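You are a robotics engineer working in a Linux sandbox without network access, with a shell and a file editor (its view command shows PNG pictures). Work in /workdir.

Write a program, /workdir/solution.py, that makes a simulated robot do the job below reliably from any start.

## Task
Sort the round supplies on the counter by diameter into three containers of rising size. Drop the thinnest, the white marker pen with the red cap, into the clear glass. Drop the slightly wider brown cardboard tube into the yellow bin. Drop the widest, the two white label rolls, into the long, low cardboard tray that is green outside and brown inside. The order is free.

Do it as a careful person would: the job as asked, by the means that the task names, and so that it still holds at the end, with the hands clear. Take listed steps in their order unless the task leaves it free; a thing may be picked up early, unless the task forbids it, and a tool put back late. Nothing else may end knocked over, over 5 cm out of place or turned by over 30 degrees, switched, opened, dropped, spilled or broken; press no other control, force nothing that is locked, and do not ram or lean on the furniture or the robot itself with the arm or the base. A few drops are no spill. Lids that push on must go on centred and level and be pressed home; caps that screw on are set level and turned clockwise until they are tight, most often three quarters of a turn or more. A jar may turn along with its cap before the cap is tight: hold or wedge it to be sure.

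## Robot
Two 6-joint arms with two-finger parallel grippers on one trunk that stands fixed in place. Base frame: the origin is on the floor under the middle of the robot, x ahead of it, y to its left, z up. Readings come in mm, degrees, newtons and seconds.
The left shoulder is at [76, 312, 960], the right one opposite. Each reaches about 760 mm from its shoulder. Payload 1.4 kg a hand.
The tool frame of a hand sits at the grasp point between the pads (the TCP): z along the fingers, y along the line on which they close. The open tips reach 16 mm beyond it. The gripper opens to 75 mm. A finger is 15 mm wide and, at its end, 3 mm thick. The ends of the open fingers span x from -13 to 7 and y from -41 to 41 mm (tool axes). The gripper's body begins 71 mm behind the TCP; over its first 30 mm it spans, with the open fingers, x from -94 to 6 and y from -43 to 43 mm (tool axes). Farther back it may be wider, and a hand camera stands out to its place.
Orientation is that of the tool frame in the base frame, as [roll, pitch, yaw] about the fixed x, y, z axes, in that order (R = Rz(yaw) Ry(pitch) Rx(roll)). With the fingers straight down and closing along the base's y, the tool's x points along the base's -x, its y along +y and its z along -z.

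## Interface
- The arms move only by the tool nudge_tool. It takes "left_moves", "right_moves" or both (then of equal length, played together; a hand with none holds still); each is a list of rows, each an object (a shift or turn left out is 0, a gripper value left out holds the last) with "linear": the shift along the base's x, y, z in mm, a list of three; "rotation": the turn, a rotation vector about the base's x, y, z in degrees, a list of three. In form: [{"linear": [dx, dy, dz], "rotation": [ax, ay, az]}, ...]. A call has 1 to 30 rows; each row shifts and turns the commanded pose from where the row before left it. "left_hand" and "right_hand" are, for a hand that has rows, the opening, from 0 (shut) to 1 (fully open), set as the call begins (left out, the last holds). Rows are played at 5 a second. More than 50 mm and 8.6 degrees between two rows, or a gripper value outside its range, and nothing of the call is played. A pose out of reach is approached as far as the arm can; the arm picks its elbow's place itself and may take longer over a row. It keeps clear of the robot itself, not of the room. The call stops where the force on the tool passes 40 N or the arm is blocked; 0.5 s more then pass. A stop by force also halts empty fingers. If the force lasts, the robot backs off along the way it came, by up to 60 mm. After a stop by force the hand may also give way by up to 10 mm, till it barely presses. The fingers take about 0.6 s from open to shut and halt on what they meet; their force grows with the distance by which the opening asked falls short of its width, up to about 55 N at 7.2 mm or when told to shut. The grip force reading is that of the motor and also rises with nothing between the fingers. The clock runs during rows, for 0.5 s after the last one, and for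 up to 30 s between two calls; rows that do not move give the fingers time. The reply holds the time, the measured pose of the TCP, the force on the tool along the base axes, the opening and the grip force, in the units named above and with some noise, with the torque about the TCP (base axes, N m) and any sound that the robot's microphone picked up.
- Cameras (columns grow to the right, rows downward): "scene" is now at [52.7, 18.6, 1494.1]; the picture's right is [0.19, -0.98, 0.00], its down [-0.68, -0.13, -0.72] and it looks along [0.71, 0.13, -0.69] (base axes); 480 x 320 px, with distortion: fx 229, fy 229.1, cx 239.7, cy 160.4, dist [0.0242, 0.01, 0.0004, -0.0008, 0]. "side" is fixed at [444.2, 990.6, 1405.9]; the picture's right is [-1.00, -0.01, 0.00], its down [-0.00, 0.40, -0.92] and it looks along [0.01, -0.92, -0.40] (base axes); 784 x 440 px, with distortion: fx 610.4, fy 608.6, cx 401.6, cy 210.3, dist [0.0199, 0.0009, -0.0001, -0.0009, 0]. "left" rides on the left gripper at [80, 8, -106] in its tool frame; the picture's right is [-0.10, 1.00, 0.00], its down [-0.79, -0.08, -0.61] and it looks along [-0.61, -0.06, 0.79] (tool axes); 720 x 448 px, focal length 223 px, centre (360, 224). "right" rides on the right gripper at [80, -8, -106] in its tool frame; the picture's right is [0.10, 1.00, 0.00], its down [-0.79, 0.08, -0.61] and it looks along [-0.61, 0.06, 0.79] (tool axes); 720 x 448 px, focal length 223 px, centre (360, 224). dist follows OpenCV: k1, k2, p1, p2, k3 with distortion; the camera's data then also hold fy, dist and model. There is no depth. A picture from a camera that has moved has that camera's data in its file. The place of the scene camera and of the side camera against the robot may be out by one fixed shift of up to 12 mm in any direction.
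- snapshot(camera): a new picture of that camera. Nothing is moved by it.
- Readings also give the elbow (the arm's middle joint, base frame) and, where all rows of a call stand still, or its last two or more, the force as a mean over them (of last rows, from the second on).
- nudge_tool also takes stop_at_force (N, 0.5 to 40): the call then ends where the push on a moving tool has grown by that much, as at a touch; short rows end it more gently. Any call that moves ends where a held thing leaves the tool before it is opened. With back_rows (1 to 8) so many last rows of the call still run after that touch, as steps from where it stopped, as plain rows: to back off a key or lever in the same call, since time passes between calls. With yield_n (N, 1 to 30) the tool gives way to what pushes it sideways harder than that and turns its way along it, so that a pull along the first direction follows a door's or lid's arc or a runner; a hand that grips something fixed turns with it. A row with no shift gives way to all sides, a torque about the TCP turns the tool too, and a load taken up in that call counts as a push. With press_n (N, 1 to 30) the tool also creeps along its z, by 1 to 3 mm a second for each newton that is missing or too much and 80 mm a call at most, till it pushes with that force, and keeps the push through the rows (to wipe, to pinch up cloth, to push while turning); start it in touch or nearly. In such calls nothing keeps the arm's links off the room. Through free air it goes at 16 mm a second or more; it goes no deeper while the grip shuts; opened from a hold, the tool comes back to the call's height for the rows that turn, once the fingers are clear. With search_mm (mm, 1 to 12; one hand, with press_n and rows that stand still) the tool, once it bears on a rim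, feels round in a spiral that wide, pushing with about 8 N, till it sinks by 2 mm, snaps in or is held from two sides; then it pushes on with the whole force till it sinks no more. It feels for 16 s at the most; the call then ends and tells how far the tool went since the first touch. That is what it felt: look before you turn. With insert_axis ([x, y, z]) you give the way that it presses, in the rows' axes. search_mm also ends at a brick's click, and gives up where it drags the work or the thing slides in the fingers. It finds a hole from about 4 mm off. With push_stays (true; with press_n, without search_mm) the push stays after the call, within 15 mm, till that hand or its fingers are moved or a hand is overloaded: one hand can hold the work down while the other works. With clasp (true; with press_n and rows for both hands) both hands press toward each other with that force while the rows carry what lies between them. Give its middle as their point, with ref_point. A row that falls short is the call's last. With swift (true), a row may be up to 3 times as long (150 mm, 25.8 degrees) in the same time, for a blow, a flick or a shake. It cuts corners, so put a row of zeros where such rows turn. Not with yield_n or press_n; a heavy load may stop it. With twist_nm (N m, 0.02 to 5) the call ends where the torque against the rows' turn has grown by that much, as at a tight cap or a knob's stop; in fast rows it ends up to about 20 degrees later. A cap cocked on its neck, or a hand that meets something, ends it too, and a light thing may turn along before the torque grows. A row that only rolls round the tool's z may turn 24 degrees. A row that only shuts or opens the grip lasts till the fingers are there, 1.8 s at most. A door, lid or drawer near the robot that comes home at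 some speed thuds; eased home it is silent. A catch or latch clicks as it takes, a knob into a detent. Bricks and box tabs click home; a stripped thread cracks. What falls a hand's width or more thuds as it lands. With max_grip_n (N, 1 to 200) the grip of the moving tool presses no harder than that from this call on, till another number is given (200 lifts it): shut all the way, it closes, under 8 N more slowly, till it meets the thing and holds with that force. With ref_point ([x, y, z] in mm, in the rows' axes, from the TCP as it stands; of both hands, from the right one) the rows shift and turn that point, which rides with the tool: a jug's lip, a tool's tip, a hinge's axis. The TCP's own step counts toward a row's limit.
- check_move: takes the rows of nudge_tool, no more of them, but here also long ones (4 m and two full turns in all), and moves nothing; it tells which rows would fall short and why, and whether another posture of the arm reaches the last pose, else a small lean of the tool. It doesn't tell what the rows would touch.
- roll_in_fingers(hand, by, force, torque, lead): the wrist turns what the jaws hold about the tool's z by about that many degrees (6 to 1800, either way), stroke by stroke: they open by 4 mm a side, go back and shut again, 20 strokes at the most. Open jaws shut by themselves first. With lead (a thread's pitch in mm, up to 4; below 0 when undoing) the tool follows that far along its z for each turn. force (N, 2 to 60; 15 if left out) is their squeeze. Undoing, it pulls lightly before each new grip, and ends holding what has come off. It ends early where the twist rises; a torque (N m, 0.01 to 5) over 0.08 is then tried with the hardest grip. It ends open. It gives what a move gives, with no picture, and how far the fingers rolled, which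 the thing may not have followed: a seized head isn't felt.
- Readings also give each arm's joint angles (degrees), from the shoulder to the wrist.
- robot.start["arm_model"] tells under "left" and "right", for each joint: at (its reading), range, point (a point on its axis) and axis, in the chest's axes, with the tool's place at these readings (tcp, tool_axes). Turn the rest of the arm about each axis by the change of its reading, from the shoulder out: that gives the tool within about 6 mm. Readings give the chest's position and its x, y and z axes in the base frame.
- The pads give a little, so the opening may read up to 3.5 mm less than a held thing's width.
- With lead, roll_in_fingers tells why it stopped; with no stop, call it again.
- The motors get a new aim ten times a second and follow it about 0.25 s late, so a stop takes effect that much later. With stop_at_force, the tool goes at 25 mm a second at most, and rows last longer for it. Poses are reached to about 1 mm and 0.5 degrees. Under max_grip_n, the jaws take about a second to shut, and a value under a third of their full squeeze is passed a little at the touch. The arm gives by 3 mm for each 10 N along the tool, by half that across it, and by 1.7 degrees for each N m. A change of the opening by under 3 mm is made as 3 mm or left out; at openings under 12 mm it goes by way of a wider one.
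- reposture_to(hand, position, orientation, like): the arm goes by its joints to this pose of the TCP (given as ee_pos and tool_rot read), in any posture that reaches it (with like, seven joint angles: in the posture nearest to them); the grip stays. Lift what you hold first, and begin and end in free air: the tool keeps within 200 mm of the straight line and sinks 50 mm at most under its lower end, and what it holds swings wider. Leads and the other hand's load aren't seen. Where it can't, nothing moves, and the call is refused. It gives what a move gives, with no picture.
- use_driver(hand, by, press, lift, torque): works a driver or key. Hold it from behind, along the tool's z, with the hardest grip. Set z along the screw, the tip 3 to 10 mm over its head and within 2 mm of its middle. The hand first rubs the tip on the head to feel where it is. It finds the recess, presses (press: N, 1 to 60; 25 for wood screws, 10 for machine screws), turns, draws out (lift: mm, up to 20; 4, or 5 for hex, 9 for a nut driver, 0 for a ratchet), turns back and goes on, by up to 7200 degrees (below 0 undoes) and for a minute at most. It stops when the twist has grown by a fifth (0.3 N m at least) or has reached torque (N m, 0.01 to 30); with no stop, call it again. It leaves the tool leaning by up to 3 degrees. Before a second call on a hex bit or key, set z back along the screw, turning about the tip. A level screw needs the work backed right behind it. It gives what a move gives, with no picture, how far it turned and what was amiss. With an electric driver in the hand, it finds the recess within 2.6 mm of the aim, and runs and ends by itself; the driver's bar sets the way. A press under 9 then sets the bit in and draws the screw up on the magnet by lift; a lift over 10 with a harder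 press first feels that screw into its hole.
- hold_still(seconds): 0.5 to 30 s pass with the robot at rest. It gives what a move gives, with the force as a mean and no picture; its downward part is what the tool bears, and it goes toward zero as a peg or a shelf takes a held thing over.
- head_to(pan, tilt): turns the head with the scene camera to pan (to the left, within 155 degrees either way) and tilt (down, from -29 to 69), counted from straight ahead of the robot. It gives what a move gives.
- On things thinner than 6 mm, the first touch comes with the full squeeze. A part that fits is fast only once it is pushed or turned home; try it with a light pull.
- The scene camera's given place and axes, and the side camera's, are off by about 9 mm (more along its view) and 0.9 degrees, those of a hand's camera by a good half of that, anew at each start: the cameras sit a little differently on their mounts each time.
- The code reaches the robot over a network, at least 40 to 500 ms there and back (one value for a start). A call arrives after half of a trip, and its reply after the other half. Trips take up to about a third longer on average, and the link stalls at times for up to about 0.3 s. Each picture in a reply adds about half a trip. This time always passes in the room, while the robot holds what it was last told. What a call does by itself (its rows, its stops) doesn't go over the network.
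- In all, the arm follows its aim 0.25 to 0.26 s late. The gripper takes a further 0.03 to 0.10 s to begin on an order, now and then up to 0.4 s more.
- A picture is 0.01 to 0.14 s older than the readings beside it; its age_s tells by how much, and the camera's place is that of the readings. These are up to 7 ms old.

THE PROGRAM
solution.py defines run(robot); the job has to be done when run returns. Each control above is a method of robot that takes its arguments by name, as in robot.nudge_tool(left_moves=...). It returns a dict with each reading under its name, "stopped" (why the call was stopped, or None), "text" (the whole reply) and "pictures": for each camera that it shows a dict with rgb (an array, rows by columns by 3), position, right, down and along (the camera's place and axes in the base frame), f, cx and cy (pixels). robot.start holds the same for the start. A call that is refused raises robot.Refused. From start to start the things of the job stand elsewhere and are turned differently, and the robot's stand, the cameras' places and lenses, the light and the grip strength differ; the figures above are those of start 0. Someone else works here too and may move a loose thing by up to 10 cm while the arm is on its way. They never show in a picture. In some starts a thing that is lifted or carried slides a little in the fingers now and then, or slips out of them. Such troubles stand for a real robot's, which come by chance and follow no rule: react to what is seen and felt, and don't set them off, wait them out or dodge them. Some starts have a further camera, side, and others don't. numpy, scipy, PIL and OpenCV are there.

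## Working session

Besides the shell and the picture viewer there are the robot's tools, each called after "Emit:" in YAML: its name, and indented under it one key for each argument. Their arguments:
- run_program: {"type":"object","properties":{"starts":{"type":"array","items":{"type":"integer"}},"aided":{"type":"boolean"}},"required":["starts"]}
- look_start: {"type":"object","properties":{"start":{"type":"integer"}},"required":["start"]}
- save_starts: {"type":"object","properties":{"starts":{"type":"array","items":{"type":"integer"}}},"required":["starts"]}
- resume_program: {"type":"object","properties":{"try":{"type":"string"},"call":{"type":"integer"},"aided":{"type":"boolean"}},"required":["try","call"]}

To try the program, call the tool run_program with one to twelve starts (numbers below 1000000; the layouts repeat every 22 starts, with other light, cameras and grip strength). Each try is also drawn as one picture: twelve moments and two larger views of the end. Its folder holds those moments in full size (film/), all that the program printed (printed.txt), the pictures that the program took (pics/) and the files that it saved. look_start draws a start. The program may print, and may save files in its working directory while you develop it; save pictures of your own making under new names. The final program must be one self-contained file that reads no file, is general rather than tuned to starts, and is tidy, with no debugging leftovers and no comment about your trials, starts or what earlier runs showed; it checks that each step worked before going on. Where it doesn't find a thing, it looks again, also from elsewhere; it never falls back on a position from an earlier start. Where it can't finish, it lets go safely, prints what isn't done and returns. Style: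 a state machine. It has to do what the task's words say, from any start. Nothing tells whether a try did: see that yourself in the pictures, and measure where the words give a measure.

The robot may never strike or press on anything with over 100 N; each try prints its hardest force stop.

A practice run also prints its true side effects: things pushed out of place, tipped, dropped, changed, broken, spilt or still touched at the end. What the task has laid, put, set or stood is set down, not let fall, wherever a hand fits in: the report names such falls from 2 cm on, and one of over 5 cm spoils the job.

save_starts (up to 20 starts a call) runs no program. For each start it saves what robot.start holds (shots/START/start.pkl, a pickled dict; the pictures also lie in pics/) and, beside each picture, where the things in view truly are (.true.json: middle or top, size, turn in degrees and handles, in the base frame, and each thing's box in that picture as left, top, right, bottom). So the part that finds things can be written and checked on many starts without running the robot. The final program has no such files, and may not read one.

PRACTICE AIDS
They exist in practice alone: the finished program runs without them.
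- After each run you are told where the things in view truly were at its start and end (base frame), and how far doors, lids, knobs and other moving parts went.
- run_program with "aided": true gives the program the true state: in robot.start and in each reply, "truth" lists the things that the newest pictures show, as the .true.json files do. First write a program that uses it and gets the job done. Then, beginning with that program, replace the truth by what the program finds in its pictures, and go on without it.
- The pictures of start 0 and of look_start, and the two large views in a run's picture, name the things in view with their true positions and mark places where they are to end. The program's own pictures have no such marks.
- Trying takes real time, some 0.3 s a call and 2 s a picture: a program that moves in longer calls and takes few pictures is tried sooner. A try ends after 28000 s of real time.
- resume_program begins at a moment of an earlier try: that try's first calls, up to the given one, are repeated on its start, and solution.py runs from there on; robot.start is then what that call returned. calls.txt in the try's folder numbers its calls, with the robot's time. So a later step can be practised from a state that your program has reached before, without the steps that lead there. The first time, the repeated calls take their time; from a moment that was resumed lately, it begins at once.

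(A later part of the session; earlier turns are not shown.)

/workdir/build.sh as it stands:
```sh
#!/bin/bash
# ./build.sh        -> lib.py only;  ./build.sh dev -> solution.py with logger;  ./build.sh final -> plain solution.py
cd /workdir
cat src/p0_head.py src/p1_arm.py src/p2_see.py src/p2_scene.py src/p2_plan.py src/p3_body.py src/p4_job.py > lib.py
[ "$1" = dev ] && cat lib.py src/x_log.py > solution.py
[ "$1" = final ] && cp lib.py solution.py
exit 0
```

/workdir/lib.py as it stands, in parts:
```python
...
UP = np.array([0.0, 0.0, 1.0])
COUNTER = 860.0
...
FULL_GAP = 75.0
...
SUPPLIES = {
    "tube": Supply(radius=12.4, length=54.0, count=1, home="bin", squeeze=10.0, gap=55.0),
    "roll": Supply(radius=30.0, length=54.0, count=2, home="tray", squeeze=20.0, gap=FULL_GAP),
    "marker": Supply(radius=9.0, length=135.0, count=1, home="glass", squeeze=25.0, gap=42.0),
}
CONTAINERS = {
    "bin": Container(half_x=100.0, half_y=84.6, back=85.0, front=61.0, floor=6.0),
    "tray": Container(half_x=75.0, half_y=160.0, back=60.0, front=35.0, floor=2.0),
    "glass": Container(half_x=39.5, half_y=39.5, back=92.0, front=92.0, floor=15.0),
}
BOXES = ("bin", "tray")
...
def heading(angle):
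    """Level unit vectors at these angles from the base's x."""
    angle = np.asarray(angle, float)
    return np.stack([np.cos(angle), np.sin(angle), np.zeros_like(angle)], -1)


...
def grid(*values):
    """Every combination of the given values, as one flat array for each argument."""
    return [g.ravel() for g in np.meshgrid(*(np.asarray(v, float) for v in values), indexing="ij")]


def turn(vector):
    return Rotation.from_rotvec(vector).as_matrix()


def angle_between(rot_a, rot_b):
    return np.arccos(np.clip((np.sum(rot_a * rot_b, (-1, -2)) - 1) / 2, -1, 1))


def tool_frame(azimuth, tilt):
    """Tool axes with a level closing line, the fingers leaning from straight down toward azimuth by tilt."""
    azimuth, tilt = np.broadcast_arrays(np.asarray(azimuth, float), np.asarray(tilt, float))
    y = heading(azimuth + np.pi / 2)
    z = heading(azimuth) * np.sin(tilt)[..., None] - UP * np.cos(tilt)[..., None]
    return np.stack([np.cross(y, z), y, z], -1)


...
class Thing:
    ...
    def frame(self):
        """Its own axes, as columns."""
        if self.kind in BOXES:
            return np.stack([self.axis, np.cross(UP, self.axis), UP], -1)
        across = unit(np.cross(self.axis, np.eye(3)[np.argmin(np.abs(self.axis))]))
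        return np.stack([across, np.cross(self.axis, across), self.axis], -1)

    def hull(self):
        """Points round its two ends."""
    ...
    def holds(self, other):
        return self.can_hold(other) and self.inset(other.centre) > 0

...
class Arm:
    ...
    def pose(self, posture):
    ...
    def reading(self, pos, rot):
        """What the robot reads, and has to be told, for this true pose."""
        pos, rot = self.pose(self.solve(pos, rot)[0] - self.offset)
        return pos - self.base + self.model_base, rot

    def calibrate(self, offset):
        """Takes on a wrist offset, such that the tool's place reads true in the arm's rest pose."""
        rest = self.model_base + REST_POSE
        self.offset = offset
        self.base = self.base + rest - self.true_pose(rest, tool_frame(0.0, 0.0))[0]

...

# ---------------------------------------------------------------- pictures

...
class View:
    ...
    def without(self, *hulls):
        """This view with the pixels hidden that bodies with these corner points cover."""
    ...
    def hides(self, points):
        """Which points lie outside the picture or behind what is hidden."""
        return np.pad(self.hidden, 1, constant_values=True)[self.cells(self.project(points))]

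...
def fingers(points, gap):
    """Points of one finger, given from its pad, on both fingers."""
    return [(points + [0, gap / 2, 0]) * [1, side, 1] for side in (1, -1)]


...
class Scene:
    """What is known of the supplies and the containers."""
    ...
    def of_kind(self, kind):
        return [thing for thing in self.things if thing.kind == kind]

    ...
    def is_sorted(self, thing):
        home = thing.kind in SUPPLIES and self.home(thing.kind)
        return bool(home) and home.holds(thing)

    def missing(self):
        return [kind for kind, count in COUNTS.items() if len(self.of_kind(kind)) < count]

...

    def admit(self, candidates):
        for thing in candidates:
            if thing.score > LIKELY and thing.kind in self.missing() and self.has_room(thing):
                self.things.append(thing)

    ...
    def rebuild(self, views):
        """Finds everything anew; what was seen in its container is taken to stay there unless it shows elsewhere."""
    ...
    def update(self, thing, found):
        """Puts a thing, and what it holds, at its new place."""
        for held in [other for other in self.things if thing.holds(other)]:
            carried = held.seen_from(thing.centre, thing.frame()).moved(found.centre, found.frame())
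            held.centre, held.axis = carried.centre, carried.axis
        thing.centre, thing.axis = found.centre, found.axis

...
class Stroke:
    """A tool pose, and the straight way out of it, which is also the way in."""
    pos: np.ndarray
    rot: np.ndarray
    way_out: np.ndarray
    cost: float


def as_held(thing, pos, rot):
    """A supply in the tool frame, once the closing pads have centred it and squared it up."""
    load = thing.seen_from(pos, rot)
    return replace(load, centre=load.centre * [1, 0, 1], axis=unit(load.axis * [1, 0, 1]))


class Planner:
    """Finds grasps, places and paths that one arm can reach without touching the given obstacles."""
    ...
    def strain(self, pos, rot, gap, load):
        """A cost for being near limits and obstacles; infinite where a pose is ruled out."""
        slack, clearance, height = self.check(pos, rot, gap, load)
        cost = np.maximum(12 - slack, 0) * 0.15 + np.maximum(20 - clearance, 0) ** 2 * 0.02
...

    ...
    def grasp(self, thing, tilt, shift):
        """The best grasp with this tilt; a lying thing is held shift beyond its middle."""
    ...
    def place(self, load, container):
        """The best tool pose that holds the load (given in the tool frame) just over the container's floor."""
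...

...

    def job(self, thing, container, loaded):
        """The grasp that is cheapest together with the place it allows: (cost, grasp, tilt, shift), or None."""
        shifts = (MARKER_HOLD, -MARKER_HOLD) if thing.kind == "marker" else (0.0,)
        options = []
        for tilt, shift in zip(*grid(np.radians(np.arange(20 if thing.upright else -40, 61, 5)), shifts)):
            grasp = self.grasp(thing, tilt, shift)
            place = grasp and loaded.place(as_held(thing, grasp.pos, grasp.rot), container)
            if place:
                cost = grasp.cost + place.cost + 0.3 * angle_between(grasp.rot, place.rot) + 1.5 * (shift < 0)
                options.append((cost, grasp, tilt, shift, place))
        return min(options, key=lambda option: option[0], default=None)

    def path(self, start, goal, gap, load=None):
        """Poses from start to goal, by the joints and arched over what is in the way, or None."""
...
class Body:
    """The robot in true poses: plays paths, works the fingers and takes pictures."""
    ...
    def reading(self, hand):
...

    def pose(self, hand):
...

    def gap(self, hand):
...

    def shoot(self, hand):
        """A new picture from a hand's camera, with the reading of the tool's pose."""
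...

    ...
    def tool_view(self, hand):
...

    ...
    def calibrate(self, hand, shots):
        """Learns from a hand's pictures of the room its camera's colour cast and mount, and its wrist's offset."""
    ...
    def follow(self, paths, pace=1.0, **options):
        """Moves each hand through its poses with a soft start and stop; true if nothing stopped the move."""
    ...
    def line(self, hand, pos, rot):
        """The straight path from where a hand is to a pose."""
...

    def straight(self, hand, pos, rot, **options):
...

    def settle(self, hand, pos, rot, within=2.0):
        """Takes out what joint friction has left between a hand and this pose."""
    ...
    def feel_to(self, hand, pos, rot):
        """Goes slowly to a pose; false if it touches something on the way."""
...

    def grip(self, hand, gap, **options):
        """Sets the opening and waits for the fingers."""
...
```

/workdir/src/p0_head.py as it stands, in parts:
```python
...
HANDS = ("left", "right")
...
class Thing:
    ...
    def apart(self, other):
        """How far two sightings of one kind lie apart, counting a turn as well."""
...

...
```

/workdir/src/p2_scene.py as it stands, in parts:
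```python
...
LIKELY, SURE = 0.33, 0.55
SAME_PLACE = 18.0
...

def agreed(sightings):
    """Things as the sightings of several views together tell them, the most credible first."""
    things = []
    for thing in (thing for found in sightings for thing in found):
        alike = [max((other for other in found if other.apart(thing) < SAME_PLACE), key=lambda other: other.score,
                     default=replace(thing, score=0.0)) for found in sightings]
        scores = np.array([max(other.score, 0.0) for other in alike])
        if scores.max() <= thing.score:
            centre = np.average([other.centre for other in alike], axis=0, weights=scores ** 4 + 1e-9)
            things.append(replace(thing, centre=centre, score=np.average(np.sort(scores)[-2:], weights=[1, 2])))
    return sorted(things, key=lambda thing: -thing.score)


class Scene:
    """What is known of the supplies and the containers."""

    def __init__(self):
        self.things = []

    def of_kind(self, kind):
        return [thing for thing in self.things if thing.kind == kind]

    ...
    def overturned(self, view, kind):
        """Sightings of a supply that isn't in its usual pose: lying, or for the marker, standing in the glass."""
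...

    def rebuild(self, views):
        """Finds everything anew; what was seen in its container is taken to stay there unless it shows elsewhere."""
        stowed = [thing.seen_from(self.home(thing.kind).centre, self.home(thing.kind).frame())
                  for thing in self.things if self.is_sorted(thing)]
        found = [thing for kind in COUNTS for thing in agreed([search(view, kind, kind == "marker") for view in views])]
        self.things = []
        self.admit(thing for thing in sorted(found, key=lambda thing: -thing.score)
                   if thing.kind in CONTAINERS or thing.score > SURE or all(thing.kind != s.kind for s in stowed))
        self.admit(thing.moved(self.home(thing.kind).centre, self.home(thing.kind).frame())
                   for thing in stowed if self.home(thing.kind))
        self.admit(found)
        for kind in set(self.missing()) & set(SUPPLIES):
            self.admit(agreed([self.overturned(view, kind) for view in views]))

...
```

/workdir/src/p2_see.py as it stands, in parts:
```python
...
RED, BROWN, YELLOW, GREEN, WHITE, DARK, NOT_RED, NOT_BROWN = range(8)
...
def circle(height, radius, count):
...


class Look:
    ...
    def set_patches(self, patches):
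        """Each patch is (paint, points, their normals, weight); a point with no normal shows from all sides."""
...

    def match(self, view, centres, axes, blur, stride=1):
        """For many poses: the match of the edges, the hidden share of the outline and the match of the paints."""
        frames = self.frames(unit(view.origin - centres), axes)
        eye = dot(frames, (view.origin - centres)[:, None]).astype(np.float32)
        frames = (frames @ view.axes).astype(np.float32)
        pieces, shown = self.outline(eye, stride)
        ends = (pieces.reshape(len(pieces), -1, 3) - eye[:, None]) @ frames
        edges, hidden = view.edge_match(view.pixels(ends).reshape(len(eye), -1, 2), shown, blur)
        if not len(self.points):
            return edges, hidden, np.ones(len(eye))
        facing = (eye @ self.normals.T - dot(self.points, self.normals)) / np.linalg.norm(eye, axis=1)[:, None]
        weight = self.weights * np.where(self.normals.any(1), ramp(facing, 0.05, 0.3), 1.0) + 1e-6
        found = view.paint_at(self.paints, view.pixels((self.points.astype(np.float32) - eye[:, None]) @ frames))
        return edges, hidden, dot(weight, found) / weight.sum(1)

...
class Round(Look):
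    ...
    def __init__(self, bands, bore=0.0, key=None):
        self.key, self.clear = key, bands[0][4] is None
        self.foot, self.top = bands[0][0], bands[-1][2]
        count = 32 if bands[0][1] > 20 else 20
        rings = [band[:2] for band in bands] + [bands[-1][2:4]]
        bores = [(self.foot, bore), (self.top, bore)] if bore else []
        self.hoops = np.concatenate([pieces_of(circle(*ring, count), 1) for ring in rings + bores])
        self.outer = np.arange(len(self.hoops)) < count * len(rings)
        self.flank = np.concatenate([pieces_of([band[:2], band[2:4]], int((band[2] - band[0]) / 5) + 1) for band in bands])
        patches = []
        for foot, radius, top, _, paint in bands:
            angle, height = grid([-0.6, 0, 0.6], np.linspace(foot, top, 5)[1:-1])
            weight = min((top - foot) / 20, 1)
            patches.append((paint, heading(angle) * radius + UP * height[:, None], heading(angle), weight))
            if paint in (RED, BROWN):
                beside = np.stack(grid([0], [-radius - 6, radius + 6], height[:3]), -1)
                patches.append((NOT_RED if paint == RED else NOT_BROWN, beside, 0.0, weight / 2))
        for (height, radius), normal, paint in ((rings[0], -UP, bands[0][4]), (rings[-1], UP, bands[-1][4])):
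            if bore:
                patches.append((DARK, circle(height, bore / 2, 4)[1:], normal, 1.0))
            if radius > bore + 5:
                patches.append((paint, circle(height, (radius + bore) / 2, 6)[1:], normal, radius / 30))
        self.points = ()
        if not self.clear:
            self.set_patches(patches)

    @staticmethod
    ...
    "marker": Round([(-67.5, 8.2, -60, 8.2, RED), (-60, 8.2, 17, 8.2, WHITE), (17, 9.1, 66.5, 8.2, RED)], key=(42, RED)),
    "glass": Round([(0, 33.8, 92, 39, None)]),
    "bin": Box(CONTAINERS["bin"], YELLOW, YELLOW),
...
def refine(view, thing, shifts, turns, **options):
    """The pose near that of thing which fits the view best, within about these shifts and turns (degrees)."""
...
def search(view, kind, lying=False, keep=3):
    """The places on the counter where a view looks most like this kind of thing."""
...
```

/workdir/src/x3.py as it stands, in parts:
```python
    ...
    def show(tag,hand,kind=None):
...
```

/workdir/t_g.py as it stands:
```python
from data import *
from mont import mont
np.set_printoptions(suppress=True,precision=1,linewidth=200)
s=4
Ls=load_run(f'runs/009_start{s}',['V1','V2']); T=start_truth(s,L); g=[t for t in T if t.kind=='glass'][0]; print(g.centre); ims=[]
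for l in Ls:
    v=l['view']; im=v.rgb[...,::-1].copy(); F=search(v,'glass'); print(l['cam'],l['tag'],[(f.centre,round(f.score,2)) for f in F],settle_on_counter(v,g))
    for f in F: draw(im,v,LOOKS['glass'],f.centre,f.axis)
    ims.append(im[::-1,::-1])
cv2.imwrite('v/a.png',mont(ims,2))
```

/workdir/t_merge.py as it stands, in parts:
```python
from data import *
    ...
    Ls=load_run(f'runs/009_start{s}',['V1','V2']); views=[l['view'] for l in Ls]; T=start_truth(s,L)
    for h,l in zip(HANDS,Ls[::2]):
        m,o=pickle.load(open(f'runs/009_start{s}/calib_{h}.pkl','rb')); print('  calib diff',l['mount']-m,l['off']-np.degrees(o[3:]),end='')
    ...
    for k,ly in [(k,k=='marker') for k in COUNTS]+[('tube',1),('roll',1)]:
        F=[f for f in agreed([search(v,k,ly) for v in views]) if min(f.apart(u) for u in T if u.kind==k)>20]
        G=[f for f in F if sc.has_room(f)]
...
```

View /workdir/v/a.png

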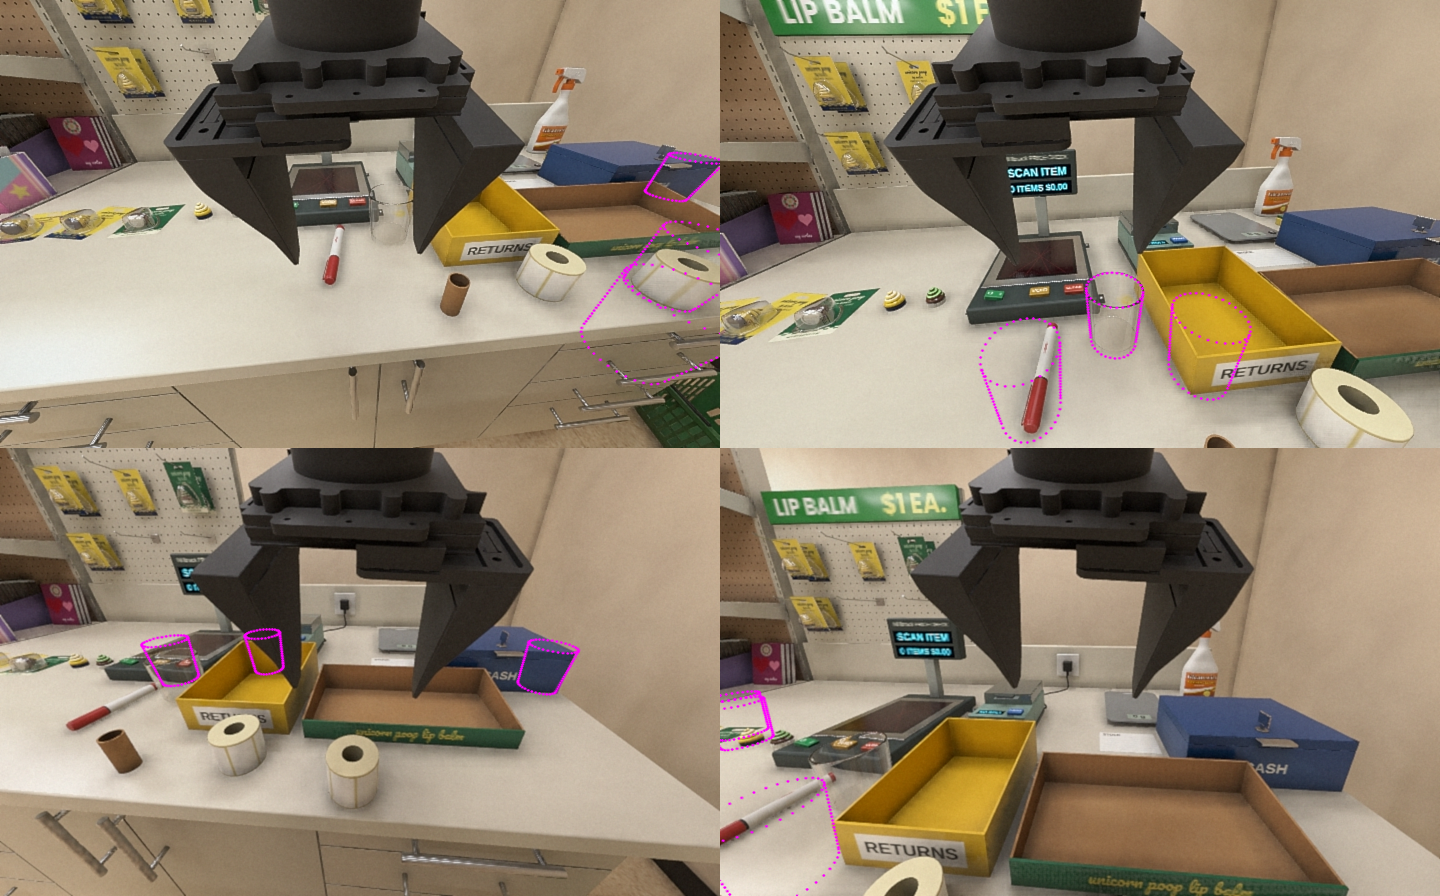

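```bash
cd /workdir; python3 - <<'E'
def sub(path,a,b,cnt=1):
    s=open(path).read(); assert s.count(a)>=1,(path,a); open(path,'w').write(s.replace(a,b,cnt))
v='src/p2_see.py'
sub(v,'''        self.points = ()
        if not self.clear:
            self.set_patches(patches)
''','''        if self.clear:
            patches = [(WHITE, np.concatenate([circle(0, radius, 8)[1:] for radius in (12, 26)]), 0.0, 1.0)]
        self.set_patches(patches)
''')
sub(v,'''        if not len(self.points):
            return edges, hidden, np.ones(len(eye))
''','')
sub(v,'''[(0, 33.8, 92, 39, None)])''','''[(0, 33.8, 92, 39, None)], key=(0, WHITE))''')
s=open('src/p2_scene.py').read()
i=s.index('def agreed'); j=s.index('class Scene')
s=s[:i]+'''def agreed(views, sightings):
    """Things sighted in any view, as all views together place and rate them, the most credible first."""
    things = []
    for thing in sorted(sightings, key=lambda thing: -thing.score):
        if thing.score > LIKELY and all(thing.apart(other) > SAME_PLACE for other in things):
            fits = [refine(view, thing, [4, 4, 2.5], [0, 0, 0 if thing.upright else 3]) for view in views]
            scores = np.array([max(fit.score, 0.0) for fit in fits])
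            centre = np.average([fit.centre for fit in fits], axis=0, weights=scores ** 4 + 1e-9)
            things.append(replace(thing, centre=centre, score=np.average(np.sort(scores)[-2:], weights=[1, 2])))
    return sorted(things, key=lambda thing: -thing.score)


'''+s[j:]
s=s.replace('agreed([search(view, kind, kind == "marker") for view in views])','agreed(views, sum((search(view, kind, kind == "marker") for view in views), []))')
s=s.replace('agreed([self.overturned(view, kind) for view in views])','agreed(views, sum((self.overturned(view, kind) for view in views), []))')
open('src/p2_scene.py','w').write(s)
sub('t_merge.py','agreed([search(v,k,ly) for v in views])','agreed(views,sum((search(v,k,ly) for v in views),[]))')
s=open('t_merge.py').read(); i=s.index("    for h,l in zip(HANDS"); j=s.index("    t0=time"); open('t_merge.py','w').write(s[:i]+s[j:])
E
./build.sh; python3 t_merge.py; python3 t_g.py
```

```text
1 3.0s [] tube 0.87/2 roll 0.79/1 roll 0.74/2 tray 0.73/5 bin 0.67/4 marker 0.64/3 glass 0.50/6
   false bin 0.31/0.00 tray 0.47/0.00 glass 0.27/0.27 tube 0.00/0.00 roll 0.00/0.00 markerL 0.00/0.00 tubeL 0.53/0.40 rollL 0.43/0.40
2 3.0s [] roll 0.82/1 roll 0.78/1 tray 0.69/5 bin 0.68/5 tube 0.61/2 glass 0.56/5 marker 0.43/4
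   false bin 0.32/0.00 tray 0.39/0.00 glass 0.31/0.31 tube 0.00/0.00 roll 0.00/0.00 markerL 0.31/0.00 tubeL 0.36/0.36 rollL 0.45/0.45
4 2.8s [] tube 0.85/2 roll 0.81/1 tray 0.76/4 roll 0.72/2 marker 0.63/3 bin 0.61/3 glass 0.45/5
   false bin 0.00/0.00 tray 0.37/0.00 glass 0.00/0.00 tube 0.00/0.00 roll 0.00/0.00 markerL 0.43/0.00 tubeL 0.43/0.39 rollL 0.43/0.43
5 3.0s [] tube 0.83/3 roll 0.81/1 bin 0.71/4 tray 0.69/4 marker 0.69/3 glass 0.59/2 roll 0.56/3
   false bin 0.00/0.00 tray 0.34/0.00 glass 0.37/0.37 tube 0.00/0.00 roll 0.00/0.00 markerL 0.00/0.00 tubeL 0.38/0.37 rollL 0.47/0.44
6 2.9s [] roll 0.79/1 tray 0.78/4 tube 0.73/3 marker 0.67/1 bin 0.67/3 glass 0.63/6 roll 0.60/6
   false bin 0.39/0.00 tray 0.36/0.00 glass 0.33/0.33 tube 0.00/0.00 roll 0.00/0.00 markerL 0.00/0.00 tubeL 0.54/0.38 rollL 0.46/0.45
7 2.7s [] tube 0.88/2 roll 0.80/1 tray 0.72/3 bin 0.67/4 marker 0.62/1 roll 0.56/4 glass 0.53/2
   false bin 0.32/0.00 tray 0.31/0.00 glass 0.00/0.00 tube 0.00/0.00 roll 0.00/0.00 markerL 0.00/0.00 tubeL 0.52/0.31 rollL 0.45/0.45
[630. 146. 860.]
left V1 [(array([ 466.3, -207.7,  857.7]), 0.28), (array([ 442.1, -179.9,  857.2]), 0.32), (array([ 441.8, -203.5,  858.9]), 0.25)] Thing(kind='glass', centre=array([632.2, 146.9, 860.9]), axis=array([0., 0., 1.]), score=0.41698318213330837)
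left V2 [(array([633. , 145. , 858.1]), 0.43), (array([631. , 513.4, 862.1]), 0.32), (array([640.3, 587.8, 860.6]), 0.22)] Thing(kind='glass', centre=array([633.6, 145.1, 857.2]), axis=array([0., 0., 1.]), score=0.44719645380973816)
right V1 [(array([584. , 325.8, 861.5]), 0.28), (array([719.6, 533.6, 855.4]), 0.25), (array([568.5, 342.4, 861.1]), 0.26)] Thing(kind='glass', centre=array([634.3, 158.4, 868.3]), axis=array([0., 0., 1.]), score=0.1321574439637807)
right V2 [(array([525.6, 118.1, 862.1]), 0.28), (array([605.1, 312.8, 862.6]), 0.31), (array([615.4, 333.2, 858. ]), 0.25)] Thing(kind='glass', centre=array([636.2, 161.2, 866.6]), axis=array([0., 0., 1.]), score=0.14895453304052353)
```

```bash
cd /workdir; python3 - <<'E'
def sub(path,a,b,cnt=1):
    s=open(path).read(); assert s.count(a)>=1,(path,a); open(path,'w').write(s.replace(a,b,cnt))
p='src/p2_plan.py'
sub(p,'''    way_out: np.ndarray
    cost: float
''','''    way_out: np.ndarray
    cost: float

    @property
    def inside(self):
        return self.pos, self.rot

    @property
    def outside(self):
        return self.pos + self.way_out, self.rot
''')
sub(p,'''                cost = grasp.cost + place.cost + 0.3 * angle_between(grasp.rot, place.rot) + 1.5 * (shift < 0)
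                options.append((cost, grasp, tilt, shift, place))
        return min(options, key=lambda option: option[0], default=None)
''','''                extra = place.cost + 0.3 * angle_between(grasp.rot, place.rot) + 1.5 * (shift < 0)
                options.append(replace(grasp, cost=grasp.cost + extra))
        return min(options, key=lambda option: option.cost, default=None)

    def vantage(self, view, thing, pose, gap, load=None, stand_off=0.0):
        """The pose near the given one from which the camera (a view in the tool frame) sees the thing well."""
        back, rise, nod, roll = grid([0, 30, 60, 100, 140], [-30, 0, 30, 60], np.radians([0, 12, 24, 36, 48]),
                                     np.radians([0, -25, 25, -50, 50, -75, 75]))
        outward = heading(self.azimuth(pose[0]))
        pos = pose[0] - np.outer(back + stand_off, outward) + np.outer(rise + stand_off / 2, UP)
        rot = turn(np.outer(nod, np.cross(UP, outward))) @ pose[1] @ turn(np.outer(roll, UP))
        hidden = view.hides((thing.hull() - pos[:, None]) @ rot).mean(1)
        cost = (hidden * (3 if thing.kind in BOXES else 8) + (back + np.abs(rise)) / 70 + 0.6 * (nod + np.abs(roll))
                + self.strain(pos, rot, gap, load))
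        best = np.argmin(cost)
        return (pos[best], rot[best]) if np.isfinite(cost[best]) else pose
''')
sub(p,'''    def job(self, thing, container, loaded):
        """The grasp that is cheapest together with the place it allows: (cost, grasp, tilt, shift), or None."""''','''    def job(self, thing, container):
        """The grasp that is cheapest together with the place it allows, or None."""''')
sub(p,'loaded.place(','self.place(')
sub('src/p2_scene.py','''            centre = np.average([fit.centre for fit in fits], axis=0, weights=scores ** 4 + 1e-9)
''','''            ranges = np.linalg.norm([view.origin - thing.centre for view in views], axis=1)
            centre = np.average([fit.centre for fit in fits], axis=0, weights=((scores + 0.01) / ranges) ** 4)
''')
sub('src/p2_scene.py','''    def admit(self, candidates):
        for thing in candidates:
            if thing.score > LIKELY and''','''    def admit(self, candidates, least=LIKELY):
        for thing in candidates:
            if thing.score > least and''')
sub('src/p2_scene.py','''for view in views), [])))

    def track''','''for view in views), [])), 0.48)

    def track''')
E
cat > src/p4_job.py <<'E'


# ---------------------------------------------------------------- the job

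# Poses of the left hand (the right one mirrors them): x, y, z in mm, then azimuth and tilt in degrees.
LOOKOUTS = [(500, 200, 1090, 0, 32), (400, 220, 1045, 0, 20), (470, 380, 1080, 15, 28), (450, 130, 1130, -15, 33),
            (350, 300, 1010, 0, 5)]
USUAL_LOOKOUTS = 2
PARKED = (360, 430, 1060, 10, 25)
CLEAR_HEIGHT = COUNTER + 125
MAX_PICKS = 6
MAX_CARRIES = 6
MAX_SEARCHES = 3


class State(Enum):
    RAISE = auto()
    CALIBRATE = auto()
    SURVEY = auto()
    CHOOSE = auto()
    APPROACH = auto()
    AIM = auto()
    GRIP = auto()
    LIFT = auto()
    CARRY = auto()
    ALIGN = auto()
    LOWER = auto()
    RELEASE = auto()
    VERIFY = auto()
    PUT_BACK = auto()
    LET_GO = auto()
    FINISH = auto()
    END = auto()


@dataclass
class Job:
    """One supply on its way: load is the supply in the tool frame while it is held."""
    thing: Thing
    hand: str
    grasp: Stroke
    place: Stroke = None
    load: Thing = None
    carries: int = 0
    stand_off: float = 0.0

    @property
    def size(self):
        return SUPPLIES[self.thing.kind]


class Sorter:
    """The state machine: each state is the method of its name, which returns the next state."""

    def __init__(self, robot):
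        self.body, self.scene = Body(robot), Scene()
        self.first_shots = {hand: (robot.start["pictures"][hand], self.body.reading(hand)) for hand in HANDS}
        self.job = None
        self.picks = Counter()
        self.searches = 0

    def step(self, state):
        return getattr(self, f"do_{state.name.lower()}")()

    # -- helpers

    def planner(self, hand, without=None):
        return Planner(self.body.arms[hand], [thing for thing in self.scene.things if thing is not without])

    def station(self, hand, values):
        x, y, z, azimuth, tilt = values
        side = self.body.arms[hand].side
        return np.array([x, y * side, z]), tool_frame(np.radians(azimuth) * side, np.radians(tilt))

    def load(self, hand):
        return self.job.load if self.job and self.job.hand == hand else None

    def travel(self, goals):
        """Takes hands to their goals on clear paths; true if they got there."""
        paths = {hand: self.planner(hand).path(self.body.pose(hand), goal, self.body.gap(hand), self.load(hand))
                 for hand, goal in goals.items()}
        return all(paths.values()) and self.body.follow(paths)

    def station_both(self, values):
        return self.travel({hand: self.station(hand, values) for hand in HANDS})

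    def holding(self):
        return self.job.size.radius < self.body.gap(self.job.hand) < 2 * self.job.size.radius + 7

    def look_past_load(self):
        """Takes a picture, finds in it how the load sits, and gives the rest as a view in the tool frame."""
        job = self.job
        view = self.body.tool_view(job.hand)
        seen = refine(view, job.load, [6, 0.7, 6], [1, 10, 1], count=400)
        job.load = seen if seen.score > LIKELY else job.load
        return view.without(job.load.hull())

    def plan_place(self):
        job = self.job
        job.place = self.planner(job.hand).place(job.load, self.scene.home(job.thing.kind))
        return job.place is not None

    def unsorted(self):
        """How many of each supply are not known to be in their container."""
        return +Counter({kind: size.count - sum(map(self.scene.is_sorted, self.scene.of_kind(kind)))
                         for kind, size in SUPPLIES.items()})

    def after_mishap(self):
        """What follows on a move with a load that went wrong."""
        return State.CARRY if self.holding() else State.LET_GO

    # -- states

    def do_raise(self):
        """Lifts both hands straight up over everything on the counter."""
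        goals = {hand: self.body.pose(hand)[0] * [1, 1, 0] + UP * CLEAR_HEIGHT for hand in HANDS}
        paths = {hand: self.body.line(hand, pos, tool_frame(0.0, np.radians(10))) for hand, pos in goals.items()}
        return State.CALIBRATE if self.body.follow(paths, 0.6) else State.FINISH

    def do_calibrate(self):
        shots = {hand: [self.first_shots[hand]] for hand in HANDS}
        for lookout in reversed(LOOKOUTS[:USUAL_LOOKOUTS]):
            self.station_both(lookout)
            for hand in HANDS:
                shots[hand].append(self.body.shoot(hand))
        for hand in HANDS:
            self.body.calibrate(hand, shots[hand])
        return State.SURVEY

    def do_survey(self):
        """Looks over the counter with both hands, from more places if something doesn't show."""
        self.job, views = None, []
        for hand in HANDS:
            if self.body.gap(hand) < FULL_GAP - 5:
                self.body.grip(hand, FULL_GAP)
        for count, lookout in enumerate(LOOKOUTS, 1):
            self.station_both(lookout)
            views += [self.body.view(hand) for hand in HANDS]
            if count >= USUAL_LOOKOUTS:
                self.scene.rebuild(views)
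                if not self.scene.missing():
                    break
        return State.CHOOSE

    def do_choose(self):
        """Picks the next supply, and the hand and the grasp for it."""
        for kind, size in SUPPLIES.items():
            home = self.scene.home(kind)
            if home is None or self.picks[kind] >= MAX_PICKS * size.count:
                continue
            jobs = [Job(thing, hand, self.planner(hand, thing).job(thing, home))
                    for thing in self.scene.of_kind(kind) if not home.holds(thing) for hand in HANDS]
            self.job = min((job for job in jobs if job.grasp), key=lambda job: job.grasp.cost, default=None)
            if self.job:
                self.picks[kind] += 1
                return State.APPROACH
        self.searches += 1
        return State.SURVEY if self.unsorted() and self.searches < MAX_SEARCHES else State.FINISH

    def do_approach(self):
        job = self.job
        self.body.grip(job.hand, job.size.gap)
        goals = {hand: job.grasp.outside if hand == job.hand else self.station(hand, PARKED) for hand in HANDS}
        return State.AIM if self.travel(goals) and self.body.settle(job.hand, *job.grasp.outside) else State.SURVEY

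    def do_aim(self):
        """Looks at the supply and its neighbours from close by, and corrects the grasp."""
        job = self.job
        view = self.body.view(job.hand)
        found = self.scene.track(view, job.thing)
        if found is None:
            return State.SURVEY
        if found.apart(job.thing) > SAME_PLACE:
            self.scene.update(job.thing, found)
            return State.CHOOSE
        twist = turn(UP * np.arcsin(np.cross(job.thing.axis, found.axis)[2]))
        pos = found.centre + twist @ (job.grasp.pos - job.thing.centre)
        job.grasp = replace(job.grasp, pos=np.append(pos[:2], job.grasp.pos[2]), rot=twist @ job.grasp.rot)
        self.scene.update(job.thing, found)
        return State.GRIP

    def do_grip(self):
        job, body = self.job, self.body
        if not (body.settle(job.hand, *job.grasp.outside) and body.feel_to(job.hand, *job.grasp.inside)
                and body.settle(job.hand, *job.grasp.inside)):
            return State.LET_GO
        body.grip(job.hand, 0.0, max_grip_n=job.size.squeeze)
        if not self.holding():
            return State.LET_GO
        job.load = as_held(job.thing, *body.pose(job.hand))
        self.scene.things.remove(job.thing)
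        return State.LIFT

    def do_lift(self):
        lifted = self.body.straight(self.job.hand, *self.job.grasp.outside)
        return State.CARRY if lifted and self.holding() else State.LET_GO

    def do_carry(self):
        """Takes the load over its container, held so that the camera sees the container."""
        job = self.job
        job.carries += 1
        view = self.look_past_load()
        if job.carries > MAX_CARRIES or not self.plan_place():
            return State.PUT_BACK
        goal = self.planner(job.hand).vantage(view, self.scene.home(job.thing.kind), job.place.outside,
                                              self.body.gap(job.hand), job.load, job.stand_off)
        return State.ALIGN if self.travel({job.hand: goal}) and self.holding() else self.after_mishap()

    def do_align(self):
        """Looks where the container is now and brings the load right above its place."""
        job, home = self.job, self.scene.home(self.job.thing.kind)
        found = self.scene.track(self.look_past_load().moved(*self.body.pose(job.hand)), home)
        if found is None:
            job.stand_off = (job.stand_off + 50) % 150
            return State.CARRY
        moved = found.apart(home) > SAME_PLACE
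        self.scene.update(home, found)
        if moved or job.stand_off or not self.plan_place():
            job.stand_off = 0.0
            return State.CARRY
        there = self.travel({job.hand: job.place.outside}) and self.body.settle(job.hand, *job.place.outside, 3.0)
        return State.LOWER if there and self.holding() else self.after_mishap()

    def do_lower(self):
        """Lowers the load into the container, unless it has slid in the fingers."""
        job, body = self.job, self.body
        planned = job.load
        self.look_past_load()
        if job.load.apart(planned) > 8:
            return State.ALIGN if job.carries > MAX_CARRIES else State.CARRY
        body.feel_to(job.hand, *job.place.inside)
        self.look_past_load()
        if np.linalg.norm(body.pose(job.hand)[0] - job.place.pos) < 20 or not self.holding():
            return State.RELEASE
        body.straight(job.hand, *job.place.outside)
        return self.after_mishap()

    def do_release(self):
        job = self.job
        job.thing, job.load = job.load.moved(*self.body.pose(job.hand)), None
        self.body.grip(job.hand, job.size.gap)
        self.body.straight(job.hand, *job.place.outside)
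        return State.VERIFY

    def do_verify(self):
        """Looks into the container for the supply."""
        job, body = self.job, self.body
        kind, home = job.thing.kind, self.scene.home(job.thing.kind)
        view = body.tool_view(job.hand)
        planner = Planner(body.arms[job.hand], self.scene.things + [job.thing])
        goal = planner.vantage(view, job.thing, body.pose(job.hand), FULL_GAP)
        self.scene.things.append(job.thing)
        self.travel({job.hand: goal})
        self.scene.things.remove(job.thing)
        view = body.view(job.hand)
        found = self.scene.overturned(view, kind) + (search(view, kind) if kind != "marker" else [])
        self.scene.admit(sorted(filter(home.holds, found), key=lambda thing: -thing.score))
        return State.SURVEY

    def do_put_back(self):
        """Sets a load that can't be delivered down where it was taken."""
        job = self.job
        if self.travel({job.hand: job.grasp.outside}):
            self.body.feel_to(job.hand, *job.grasp.inside)
        return State.LET_GO

    def do_let_go(self):
        """Opens the fingers and backs away from the counter."""
        job = self.job
        job.load = None
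        self.body.grip(job.hand, job.size.gap)
        pos, rot = self.body.pose(job.hand)
        share = (job.grasp.outside[0][2] - pos[2]) / job.grasp.way_out[2]
        if share > 0.1:
            self.body.straight(job.hand, pos + job.grasp.way_out * share, rot)
        return State.SURVEY

    def do_finish(self):
        self.job = None
        self.station_both(PARKED)
        for kind, count in self.unsorted().items():
            print(f"Not done: {count} x {kind} not seen in the {SUPPLIES[kind].home}.")
        if not self.unsorted():
            print("Done: all supplies are in their containers.")
        return State.END


def run(robot):
    sorter, state = Sorter(robot), State.RAISE
    while state is not State.END:
        state = sorter.step(state)
E
cat > src/x_log.py <<'E'


# ---- dev logger (not part of the final program)
import pickle, time
NAMES={'marker pen':'marker','spent label core':'tube','label roll':'roll','water glass':'glass','returns bin':'bin','lip balm tray':'tray'}
class Spy:
    def __init__(s,robot):
        s.r=robot; s.start=robot.start; s.Refused=robot.Refused; s.log=[]; s.state=None; s.sorter=None; s.keep('start',{},robot.start)
    def keep(s,name,kw,rep):
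        e={k:v for k,v in rep.items() if k!='pictures'}
        e['pics']={c:{k:v for k,v in p.items() if k!='rgb'} for c,p in (rep.get('pictures') or {}).items()}
        e.update(call=name,kw=kw,state=s.state,n=len(s.log))
        if s.sorter and name=='snapshot': e['things']=[(t.kind,t.centre,t.axis,t.score) for t in s.sorter.scene.things]; j=s.sorter.job; e['load']=j and j.load and (j.load.kind,j.load.centre,j.load.axis)
        s.log.append(e); s.last=rep
    def __getattr__(s,name):
        def f(**kw):
            rep=getattr(s.r,name)(**kw); s.keep(name,kw,rep); return rep
        return f
def run(robot):
    global refine
    np.set_printoptions(suppress=True,precision=1,linewidth=200)
    spy=Spy(robot); S=Sorter(spy); spy.sorter=S; state=State.RAISE; out=open('out.txt','w')
    def say(*a): print(*a,file=out,flush=True)
    def true_of(t):
        T=[u for e in spy.log[-12:] for u in e.get('truth') or [] if NAMES.get(u['name'])==t.kind and 'centre' in u][::-1]
        if not T: return '?'
        c=t.centre; u=min(T,key=lambda u:round(np.linalg.norm((u['centre']-c)[:2])/8)); d=c-u['centre']
        return str(d[:2] if t.kind in CONTAINERS else d)
    track=Scene.track
    def t2(self,view,thing):
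        f=track(self,view,thing); say('     track',thing.kind,'hid %.2f'%view.hides(thing.hull()).mean(),f and ('%.2f'%f.score,'moved %.1f'%f.apart(thing),'err',true_of(f))); return f
    Scene.track=t2
    lp=Sorter.look_past_load
    def lp2(self):
        old=self.job.load; v=lp(self); l=self.job.load
        say('     load %.2f'%l.score,'same' if l is old else 'd=%.1f'%l.apart(old),l.centre,'ang %.0f'%np.degrees(np.arctan2(l.axis[0],l.axis[2])),'err',true_of(l.moved(*self.body.pose(self.job.hand))),'gap',self.body.gap(self.job.hand)); return v
    Sorter.look_past_load=lp2
    fo=Body.follow
    def fo2(self,paths,*a,**k):
        r=fo(self,paths,*a,**k)
        if S.job and S.job.hand in paths:
            h=S.job.hand; p,R=self.pose(h); P=paths[h]
            say('     move %.0fmm %.0fdeg'%(np.linalg.norm(P[0][-1]-P[0][0]),np.degrees(angle_between(P[1][-1],P[1][0]))),'left',p-P[0][-1],'%.1f'%np.degrees(angle_between(R,P[1][-1])),'F',self.readings[h+'_wrist_force'],'' if r else 'STOPPED')
        return r
    Body.follow=fo2
    try:
        while state is not State.END:
            spy.state=state.name; t0=time.process_time(); say('%.0f'%S.body.readings['time'],state.name)
            old=state; state=S.step(state)
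            if old is State.CALIBRATE: say('    ',[(np.degrees(S.body.arms[h].offset[3:]),S.body.mounts[h]) for h in HANDS])
            if old in(State.SURVEY,State.VERIFY): say('    ',' | '.join('%s%s %.2f %s'%(t.kind,'*'*S.scene.is_sorted(t),t.score,true_of(t)) for t in S.scene.things),'MISSING %s'%S.scene.missing() if S.scene.missing() else '','cpu %.1f'%(time.process_time()-t0))
            if old is State.CHOOSE and S.job:
                j=S.job; say('    ',j.thing.kind,j.hand,j.thing.centre,'cost %.1f tilt %.0f'%(j.grasp.cost,np.degrees(np.arctan2(-j.grasp.rot[2,0],-j.grasp.rot[2,2]))),'cpu %.1f'%(time.process_time()-t0))
            if old is State.GRIP: say('     gap',S.body.gap(S.job.hand),'tcp',S.body.pose(S.job.hand)[0])
    finally:
        pickle.dump(dict(log=spy.log,calib={h:(S.body.mounts[h],S.body.tints[h],S.body.arms[h].offset) for h in HANDS}),open('log.pkl','wb'))
E
./build.sh dev; python3 -c "import solution"; wc -l lib.py
```

```text
1354 lib.py
```

Emit:
run_program:
  starts: [0,2]
  aided: true

```text
start 0: the program crashed; ended at 16 s after 13 calls; force stops 0; side effects: none; picture: runs/010_start0/film.png
truly, at the start (base frame, mm): marker pen middle [548.0, 331.0, 869.0], turned 165.0 degrees; water glass middle [640.0, 154.0, 906.0], turned -169.0 degrees; spent label core middle [437.0, 35.0, 887.0], turned 108.0 degrees; returns bin middle [640.0, -10.0, 902.0], turned -90.0 degrees; label roll middle [453.0, -154.0, 887.0], turned 60.0 degrees; lip balm tray top [605.0, -286.0, 862.0], turned -89.0 degrees; label roll middle [453.0, -44.0, 887.0], turned -15.0 degrees; lip balm tray middle [605.0, -286.0, 890.0], turned -89.0 degrees; cash box key middle [722.0, -480.0, 946.0], turned to 0.0 degrees (shut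 0.0, open 90.0); top supply chest drawer middle [744.0, -370.0, 744.0], slid to 0.0 (shut 0.0, open 615.0); stock card middle [820.0, -280.0, 860.0], turned -90.0 degrees; mint lip balm middle [750.0, 655.0, 877.0], turned -85.0 degrees; lemon swirl lid middle [750.0, 540.0, 883.0], turned -90.0 degrees; cash box middle [790.0, -480.0, 897.0], turned -90.0 degrees; cash box lid middle [787.0, -480.0, 950.0], turned to -0.0 degrees (shut 0.0, open 105.0); mint swirl lid middle [750.0, 465.0, 883.0], turned -90.0 degrees
truly, at the end (base frame, mm): marker pen middle [548.0, 331.0, 869.0], turned 165.0 degrees; water glass middle [640.0, 154.0, 906.0], turned -169.0 degrees; spent label core middle [437.0, 35.0, 887.0], turned 108.0 degrees; returns bin middle [640.0, -10.0, 902.0], turned -90.0 degrees; label roll middle [453.0, -154.0, 887.0], turned 60.0 degrees; lip balm tray top [605.0, -286.0, 862.0], turned -89.0 degrees; label roll middle [453.0, -44.0, 887.0], turned -15.0 degrees; lip balm tray middle [605.0, -286.0, 890.0], turned -89.0 degrees; clear key middle [706.0, 200.0, 898.0], slid to -0.0 (shut 0.0, open 3.0); void key middle [706.0, 260.0, 898.0], slid to -0.0 (shut 0.0, open 3.0); price checker switch middle [706.0, 338.0, 899.0], turned to 12.0 degrees (shut -12.0, open 12.0); cash box key middle [722.0, -480.0, 946.0], turned to 0.0 degrees (shut 0.0, open 90.0)
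truly, parts that move: cash box key turns from 0 (shut) to 90 (open) degrees: 0 at the start, 0 to 0 on the way, 0 at the end; top supply chest drawer slides from 0 (shut) to 615 (open) mm: 0 at the start, 0 to 0 on the way, 0 at the end; cash box lid turns from 0 (shut) to 105 (open) degrees: -0 at the start, -0 to -0 on the way, -0 at the end; price checker switch turns from -12 (shut) to 12 (open) degrees: 12 at the start, 12 to 12 on the way, 12 at the end; clear key slides from 0 (shut) to 3 (open) mm: -0 at the start, -0 to -0 on the way, -0 at the end; void key slides from 0 (shut) to 3 (open) mm: -0 at the start, -0 to -0 on the way, -0 at the end; print key slides from 0 (shut) to 3 (open) mm: -0 at the start, -0 to -0 on the way, -0 at the end
Traceback (most recent call last):
  File "solution.py", line 1405, in run
    if old in(State.SURVEY,State.VERIFY): say('    ',' | '.join('%s%s %.2f %s'%(t.kind,'*'*S.scene.is_sorted(t),t.score,true_of(t)) for t in S.scene.things),'MISSING %s'%S.scene.missing() if S.scene.missing() else '','cpu %.1f'%(time.process_time()-t0))
                                                     ~~~~~~~~~~^^^^^^^^^^^^^^^^^^^^^^^^^^^^^^^^^^^^^^^^^^^^^^^^^^^^^^^^^^^^^^^^^^^^^^^^^^^^^^^^^^^^^^^^^^^^^
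  File "solution.py", line 1405, in <genexpr>
    if old in(State.SURVEY,State.VERIFY): say('    ',' | '.join('%s%s %.2f %s'%(t.kind,'*'*S.scene.is_sorted(t),t.score,true_of(t)) for t in S.scene.things),'MISSING %s'%S.scene.missing() if S.scene.missing() else '','cpu %.1f'%(time.process_time()-t0))
                                                                                       ~~~^~~~~~~~~~~~~~~~~~~~~
TypeError: can't multiply sequence by non-int of type 'numpy.bool'

start 2: the program crashed; ended at 16 s after 13 calls; force stops 0; side effects: none; picture: runs/010_start2/film.png
truly, at the start (base frame, mm): marker pen middle [499.0, 400.0, 869.0], turned 165.0 degrees; water glass middle [538.0, 292.0, 906.0], turned -127.0 degrees; spent label core middle [385.0, 153.0, 887.0], turned -154.0 degrees; returns bin middle [590.0, 40.0, 902.0], turned -90.0 degrees; label roll middle [431.0, -102.0, 887.0], turned 81.0 degrees; lip balm tray top [560.0, -230.0, 862.0], turned -90.0 degrees; label roll middle [426.0, 7.0, 887.0], turned -168.0 degrees; lip balm tray middle [560.0, -230.0, 890.0], turned -90.0 degrees; cash box key middle [672.0, -430.0, 946.0], turned to 0.0 degrees (shut 0.0, open 90.0); top supply chest drawer middle [694.0, -320.0, 744.0], slid to 0.0 (shut 0.0, open 615.0); cash box middle [740.0, -430.0, 897.0], turned -90.0 degrees; cash box lid middle [737.0, -430.0, 950.0], turned to -0.0 degrees (shut 0.0, open 105.0); stock card middle [770.0, -230.0, 860.0], turned -90.0 degrees; second supply chest drawer middle [694.0, -320.0, 608.0], slid to 0.0 (shut 0.0, open 615.0); lemon swirl lid middle [700.0, 590.0, 883.0], turned -90.0 degrees; mint lip balm middle [700.0, 705.0, 877.0], turned -85.0 degrees
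truly, at the end (base frame, mm): marker pen middle [499.0, 400.0, 869.0], turned 165.0 degrees; water glass middle [538.0, 292.0, 906.0], turned -127.0 degrees; spent label core middle [385.0, 153.0, 887.0], turned -154.0 degrees; returns bin middle [590.0, 40.0, 902.0], turned -90.0 degrees; label roll middle [431.0, -102.0, 887.0], turned 81.0 degrees; lip balm tray top [560.0, -230.0, 862.0], turned -90.0 degrees; label roll middle [426.0, 7.0, 887.0], turned -168.0 degrees; lip balm tray middle [560.0, -230.0, 890.0], turned -90.0 degrees; clear key middle [656.0, 250.0, 898.0], slid to -0.0 (shut 0.0, open 3.0); void key middle [656.0, 310.0, 898.0], slid to -0.0 (shut 0.0, open 3.0); price checker switch middle [656.0, 388.0, 899.0], turned to 12.0 degrees (shut -12.0, open 12.0); cash box key middle [672.0, -430.0, 946.0], turned to 0.0 degrees (shut 0.0, open 90.0); cash box lid middle [737.0, -430.0, 950.0], turned to -0.0 degrees (shut 0.0, open 105.0); print key middle [749.0, 15.0, 933.0], slid to -0.0 (shut 0.0, open 3.0); stock card middle [770.0, -230.0, 860.0], turned -90.0 degrees; cash box middle [740.0, -430.0, 897.0], turned -90.0 degrees
truly, parts that move: cash box key turns from 0 (shut) to 90 (open) degrees: 0 at the start, 0 to 0 on the way, 0 at the end; top supply chest drawer slides from 0 (shut) to 615 (open) mm: 0 at the start, 0 to 0 on the way, 0 at the end; cash box lid turns from 0 (shut) to 105 (open) degrees: -0 at the start, -0 to -0 on the way, -0 at the end; second supply chest drawer slides from 0 (shut) to 615 (open) mm: 0 at the start, 0 to 0 on the way, 0 at the end; price checker switch turns from -12 (shut) to 12 (open) degrees: 12 at the start, 12 to 12 on the way, 12 at the end; clear key slides from 0 (shut) to 3 (open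) mm: -0 at the start, -0 to -0 on the way, -0 at the end; void key slides from 0 (shut) to 3 (open) mm: -0 at the start, -0 to -0 on the way, -0 at the end; print key slides from 0 (shut) to 3 (open) mm: -0 at the start, -0 to -0 on the way, -0 at the end
Traceback (most recent call last):
  File "solution.py", line 1405, in run
    if old in(State.SURVEY,State.VERIFY): say('    ',' | '.join('%s%s %.2f %s'%(t.kind,'*'*S.scene.is_sorted(t),t.score,true_of(t)) for t in S.scene.things),'MISSING %s'%S.scene.missing() if S.scene.missing() else '','cpu %.1f'%(time.process_time()-t0))
                                                     ~~~~~~~~~~^^^^^^^^^^^^^^^^^^^^^^^^^^^^^^^^^^^^^^^^^^^^^^^^^^^^^^^^^^^^^^^^^^^^^^^^^^^^^^^^^^^^^^^^^^^^^
  File "solution.py", line 1405, in <genexpr>
    if old in(State.SURVEY,State.VERIFY): say('    ',' | '.join('%s%s %.2f %s'%(t.kind,'*'*S.scene.is_sorted(t),t.score,true_of(t)) for t in S.scene.things),'MISSING %s'%S.scene.missing() if S.scene.missing() else '','cpu %.1f'%(time.process_time()-t0))
                                                                                       ~~~^~~~~~~~~~~~~~~~~~~~~
TypeError: can't multiply sequence by non-int of type 'numpy.bool'
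```

```bash
cd /workdir; sed -i "s/'\*'\*S.scene.is_sorted(t)/'*'*int(S.scene.is_sorted(t))/" src/x_log.py; ./build.sh dev; wc -l src/p*.py; cat runs/010_start0/out.txt
```

```text
  181 src/p0_head.py
  130 src/p1_arm.py
  195 src/p2_plan.py
   93 src/p2_scene.py
  350 src/p2_see.py
  114 src/p3_body.py
  291 src/p4_job.py
 1354 total
0 RAISE
2 CALIBRATE
     [(array([3.9, 2.5, 3.5]), array([ 5.3, -0.6, -1.4])), (array([-1.8, -1.8,  0.2]), array([ 2.2, -5.1, -3.9]))]
9 SURVEY
```

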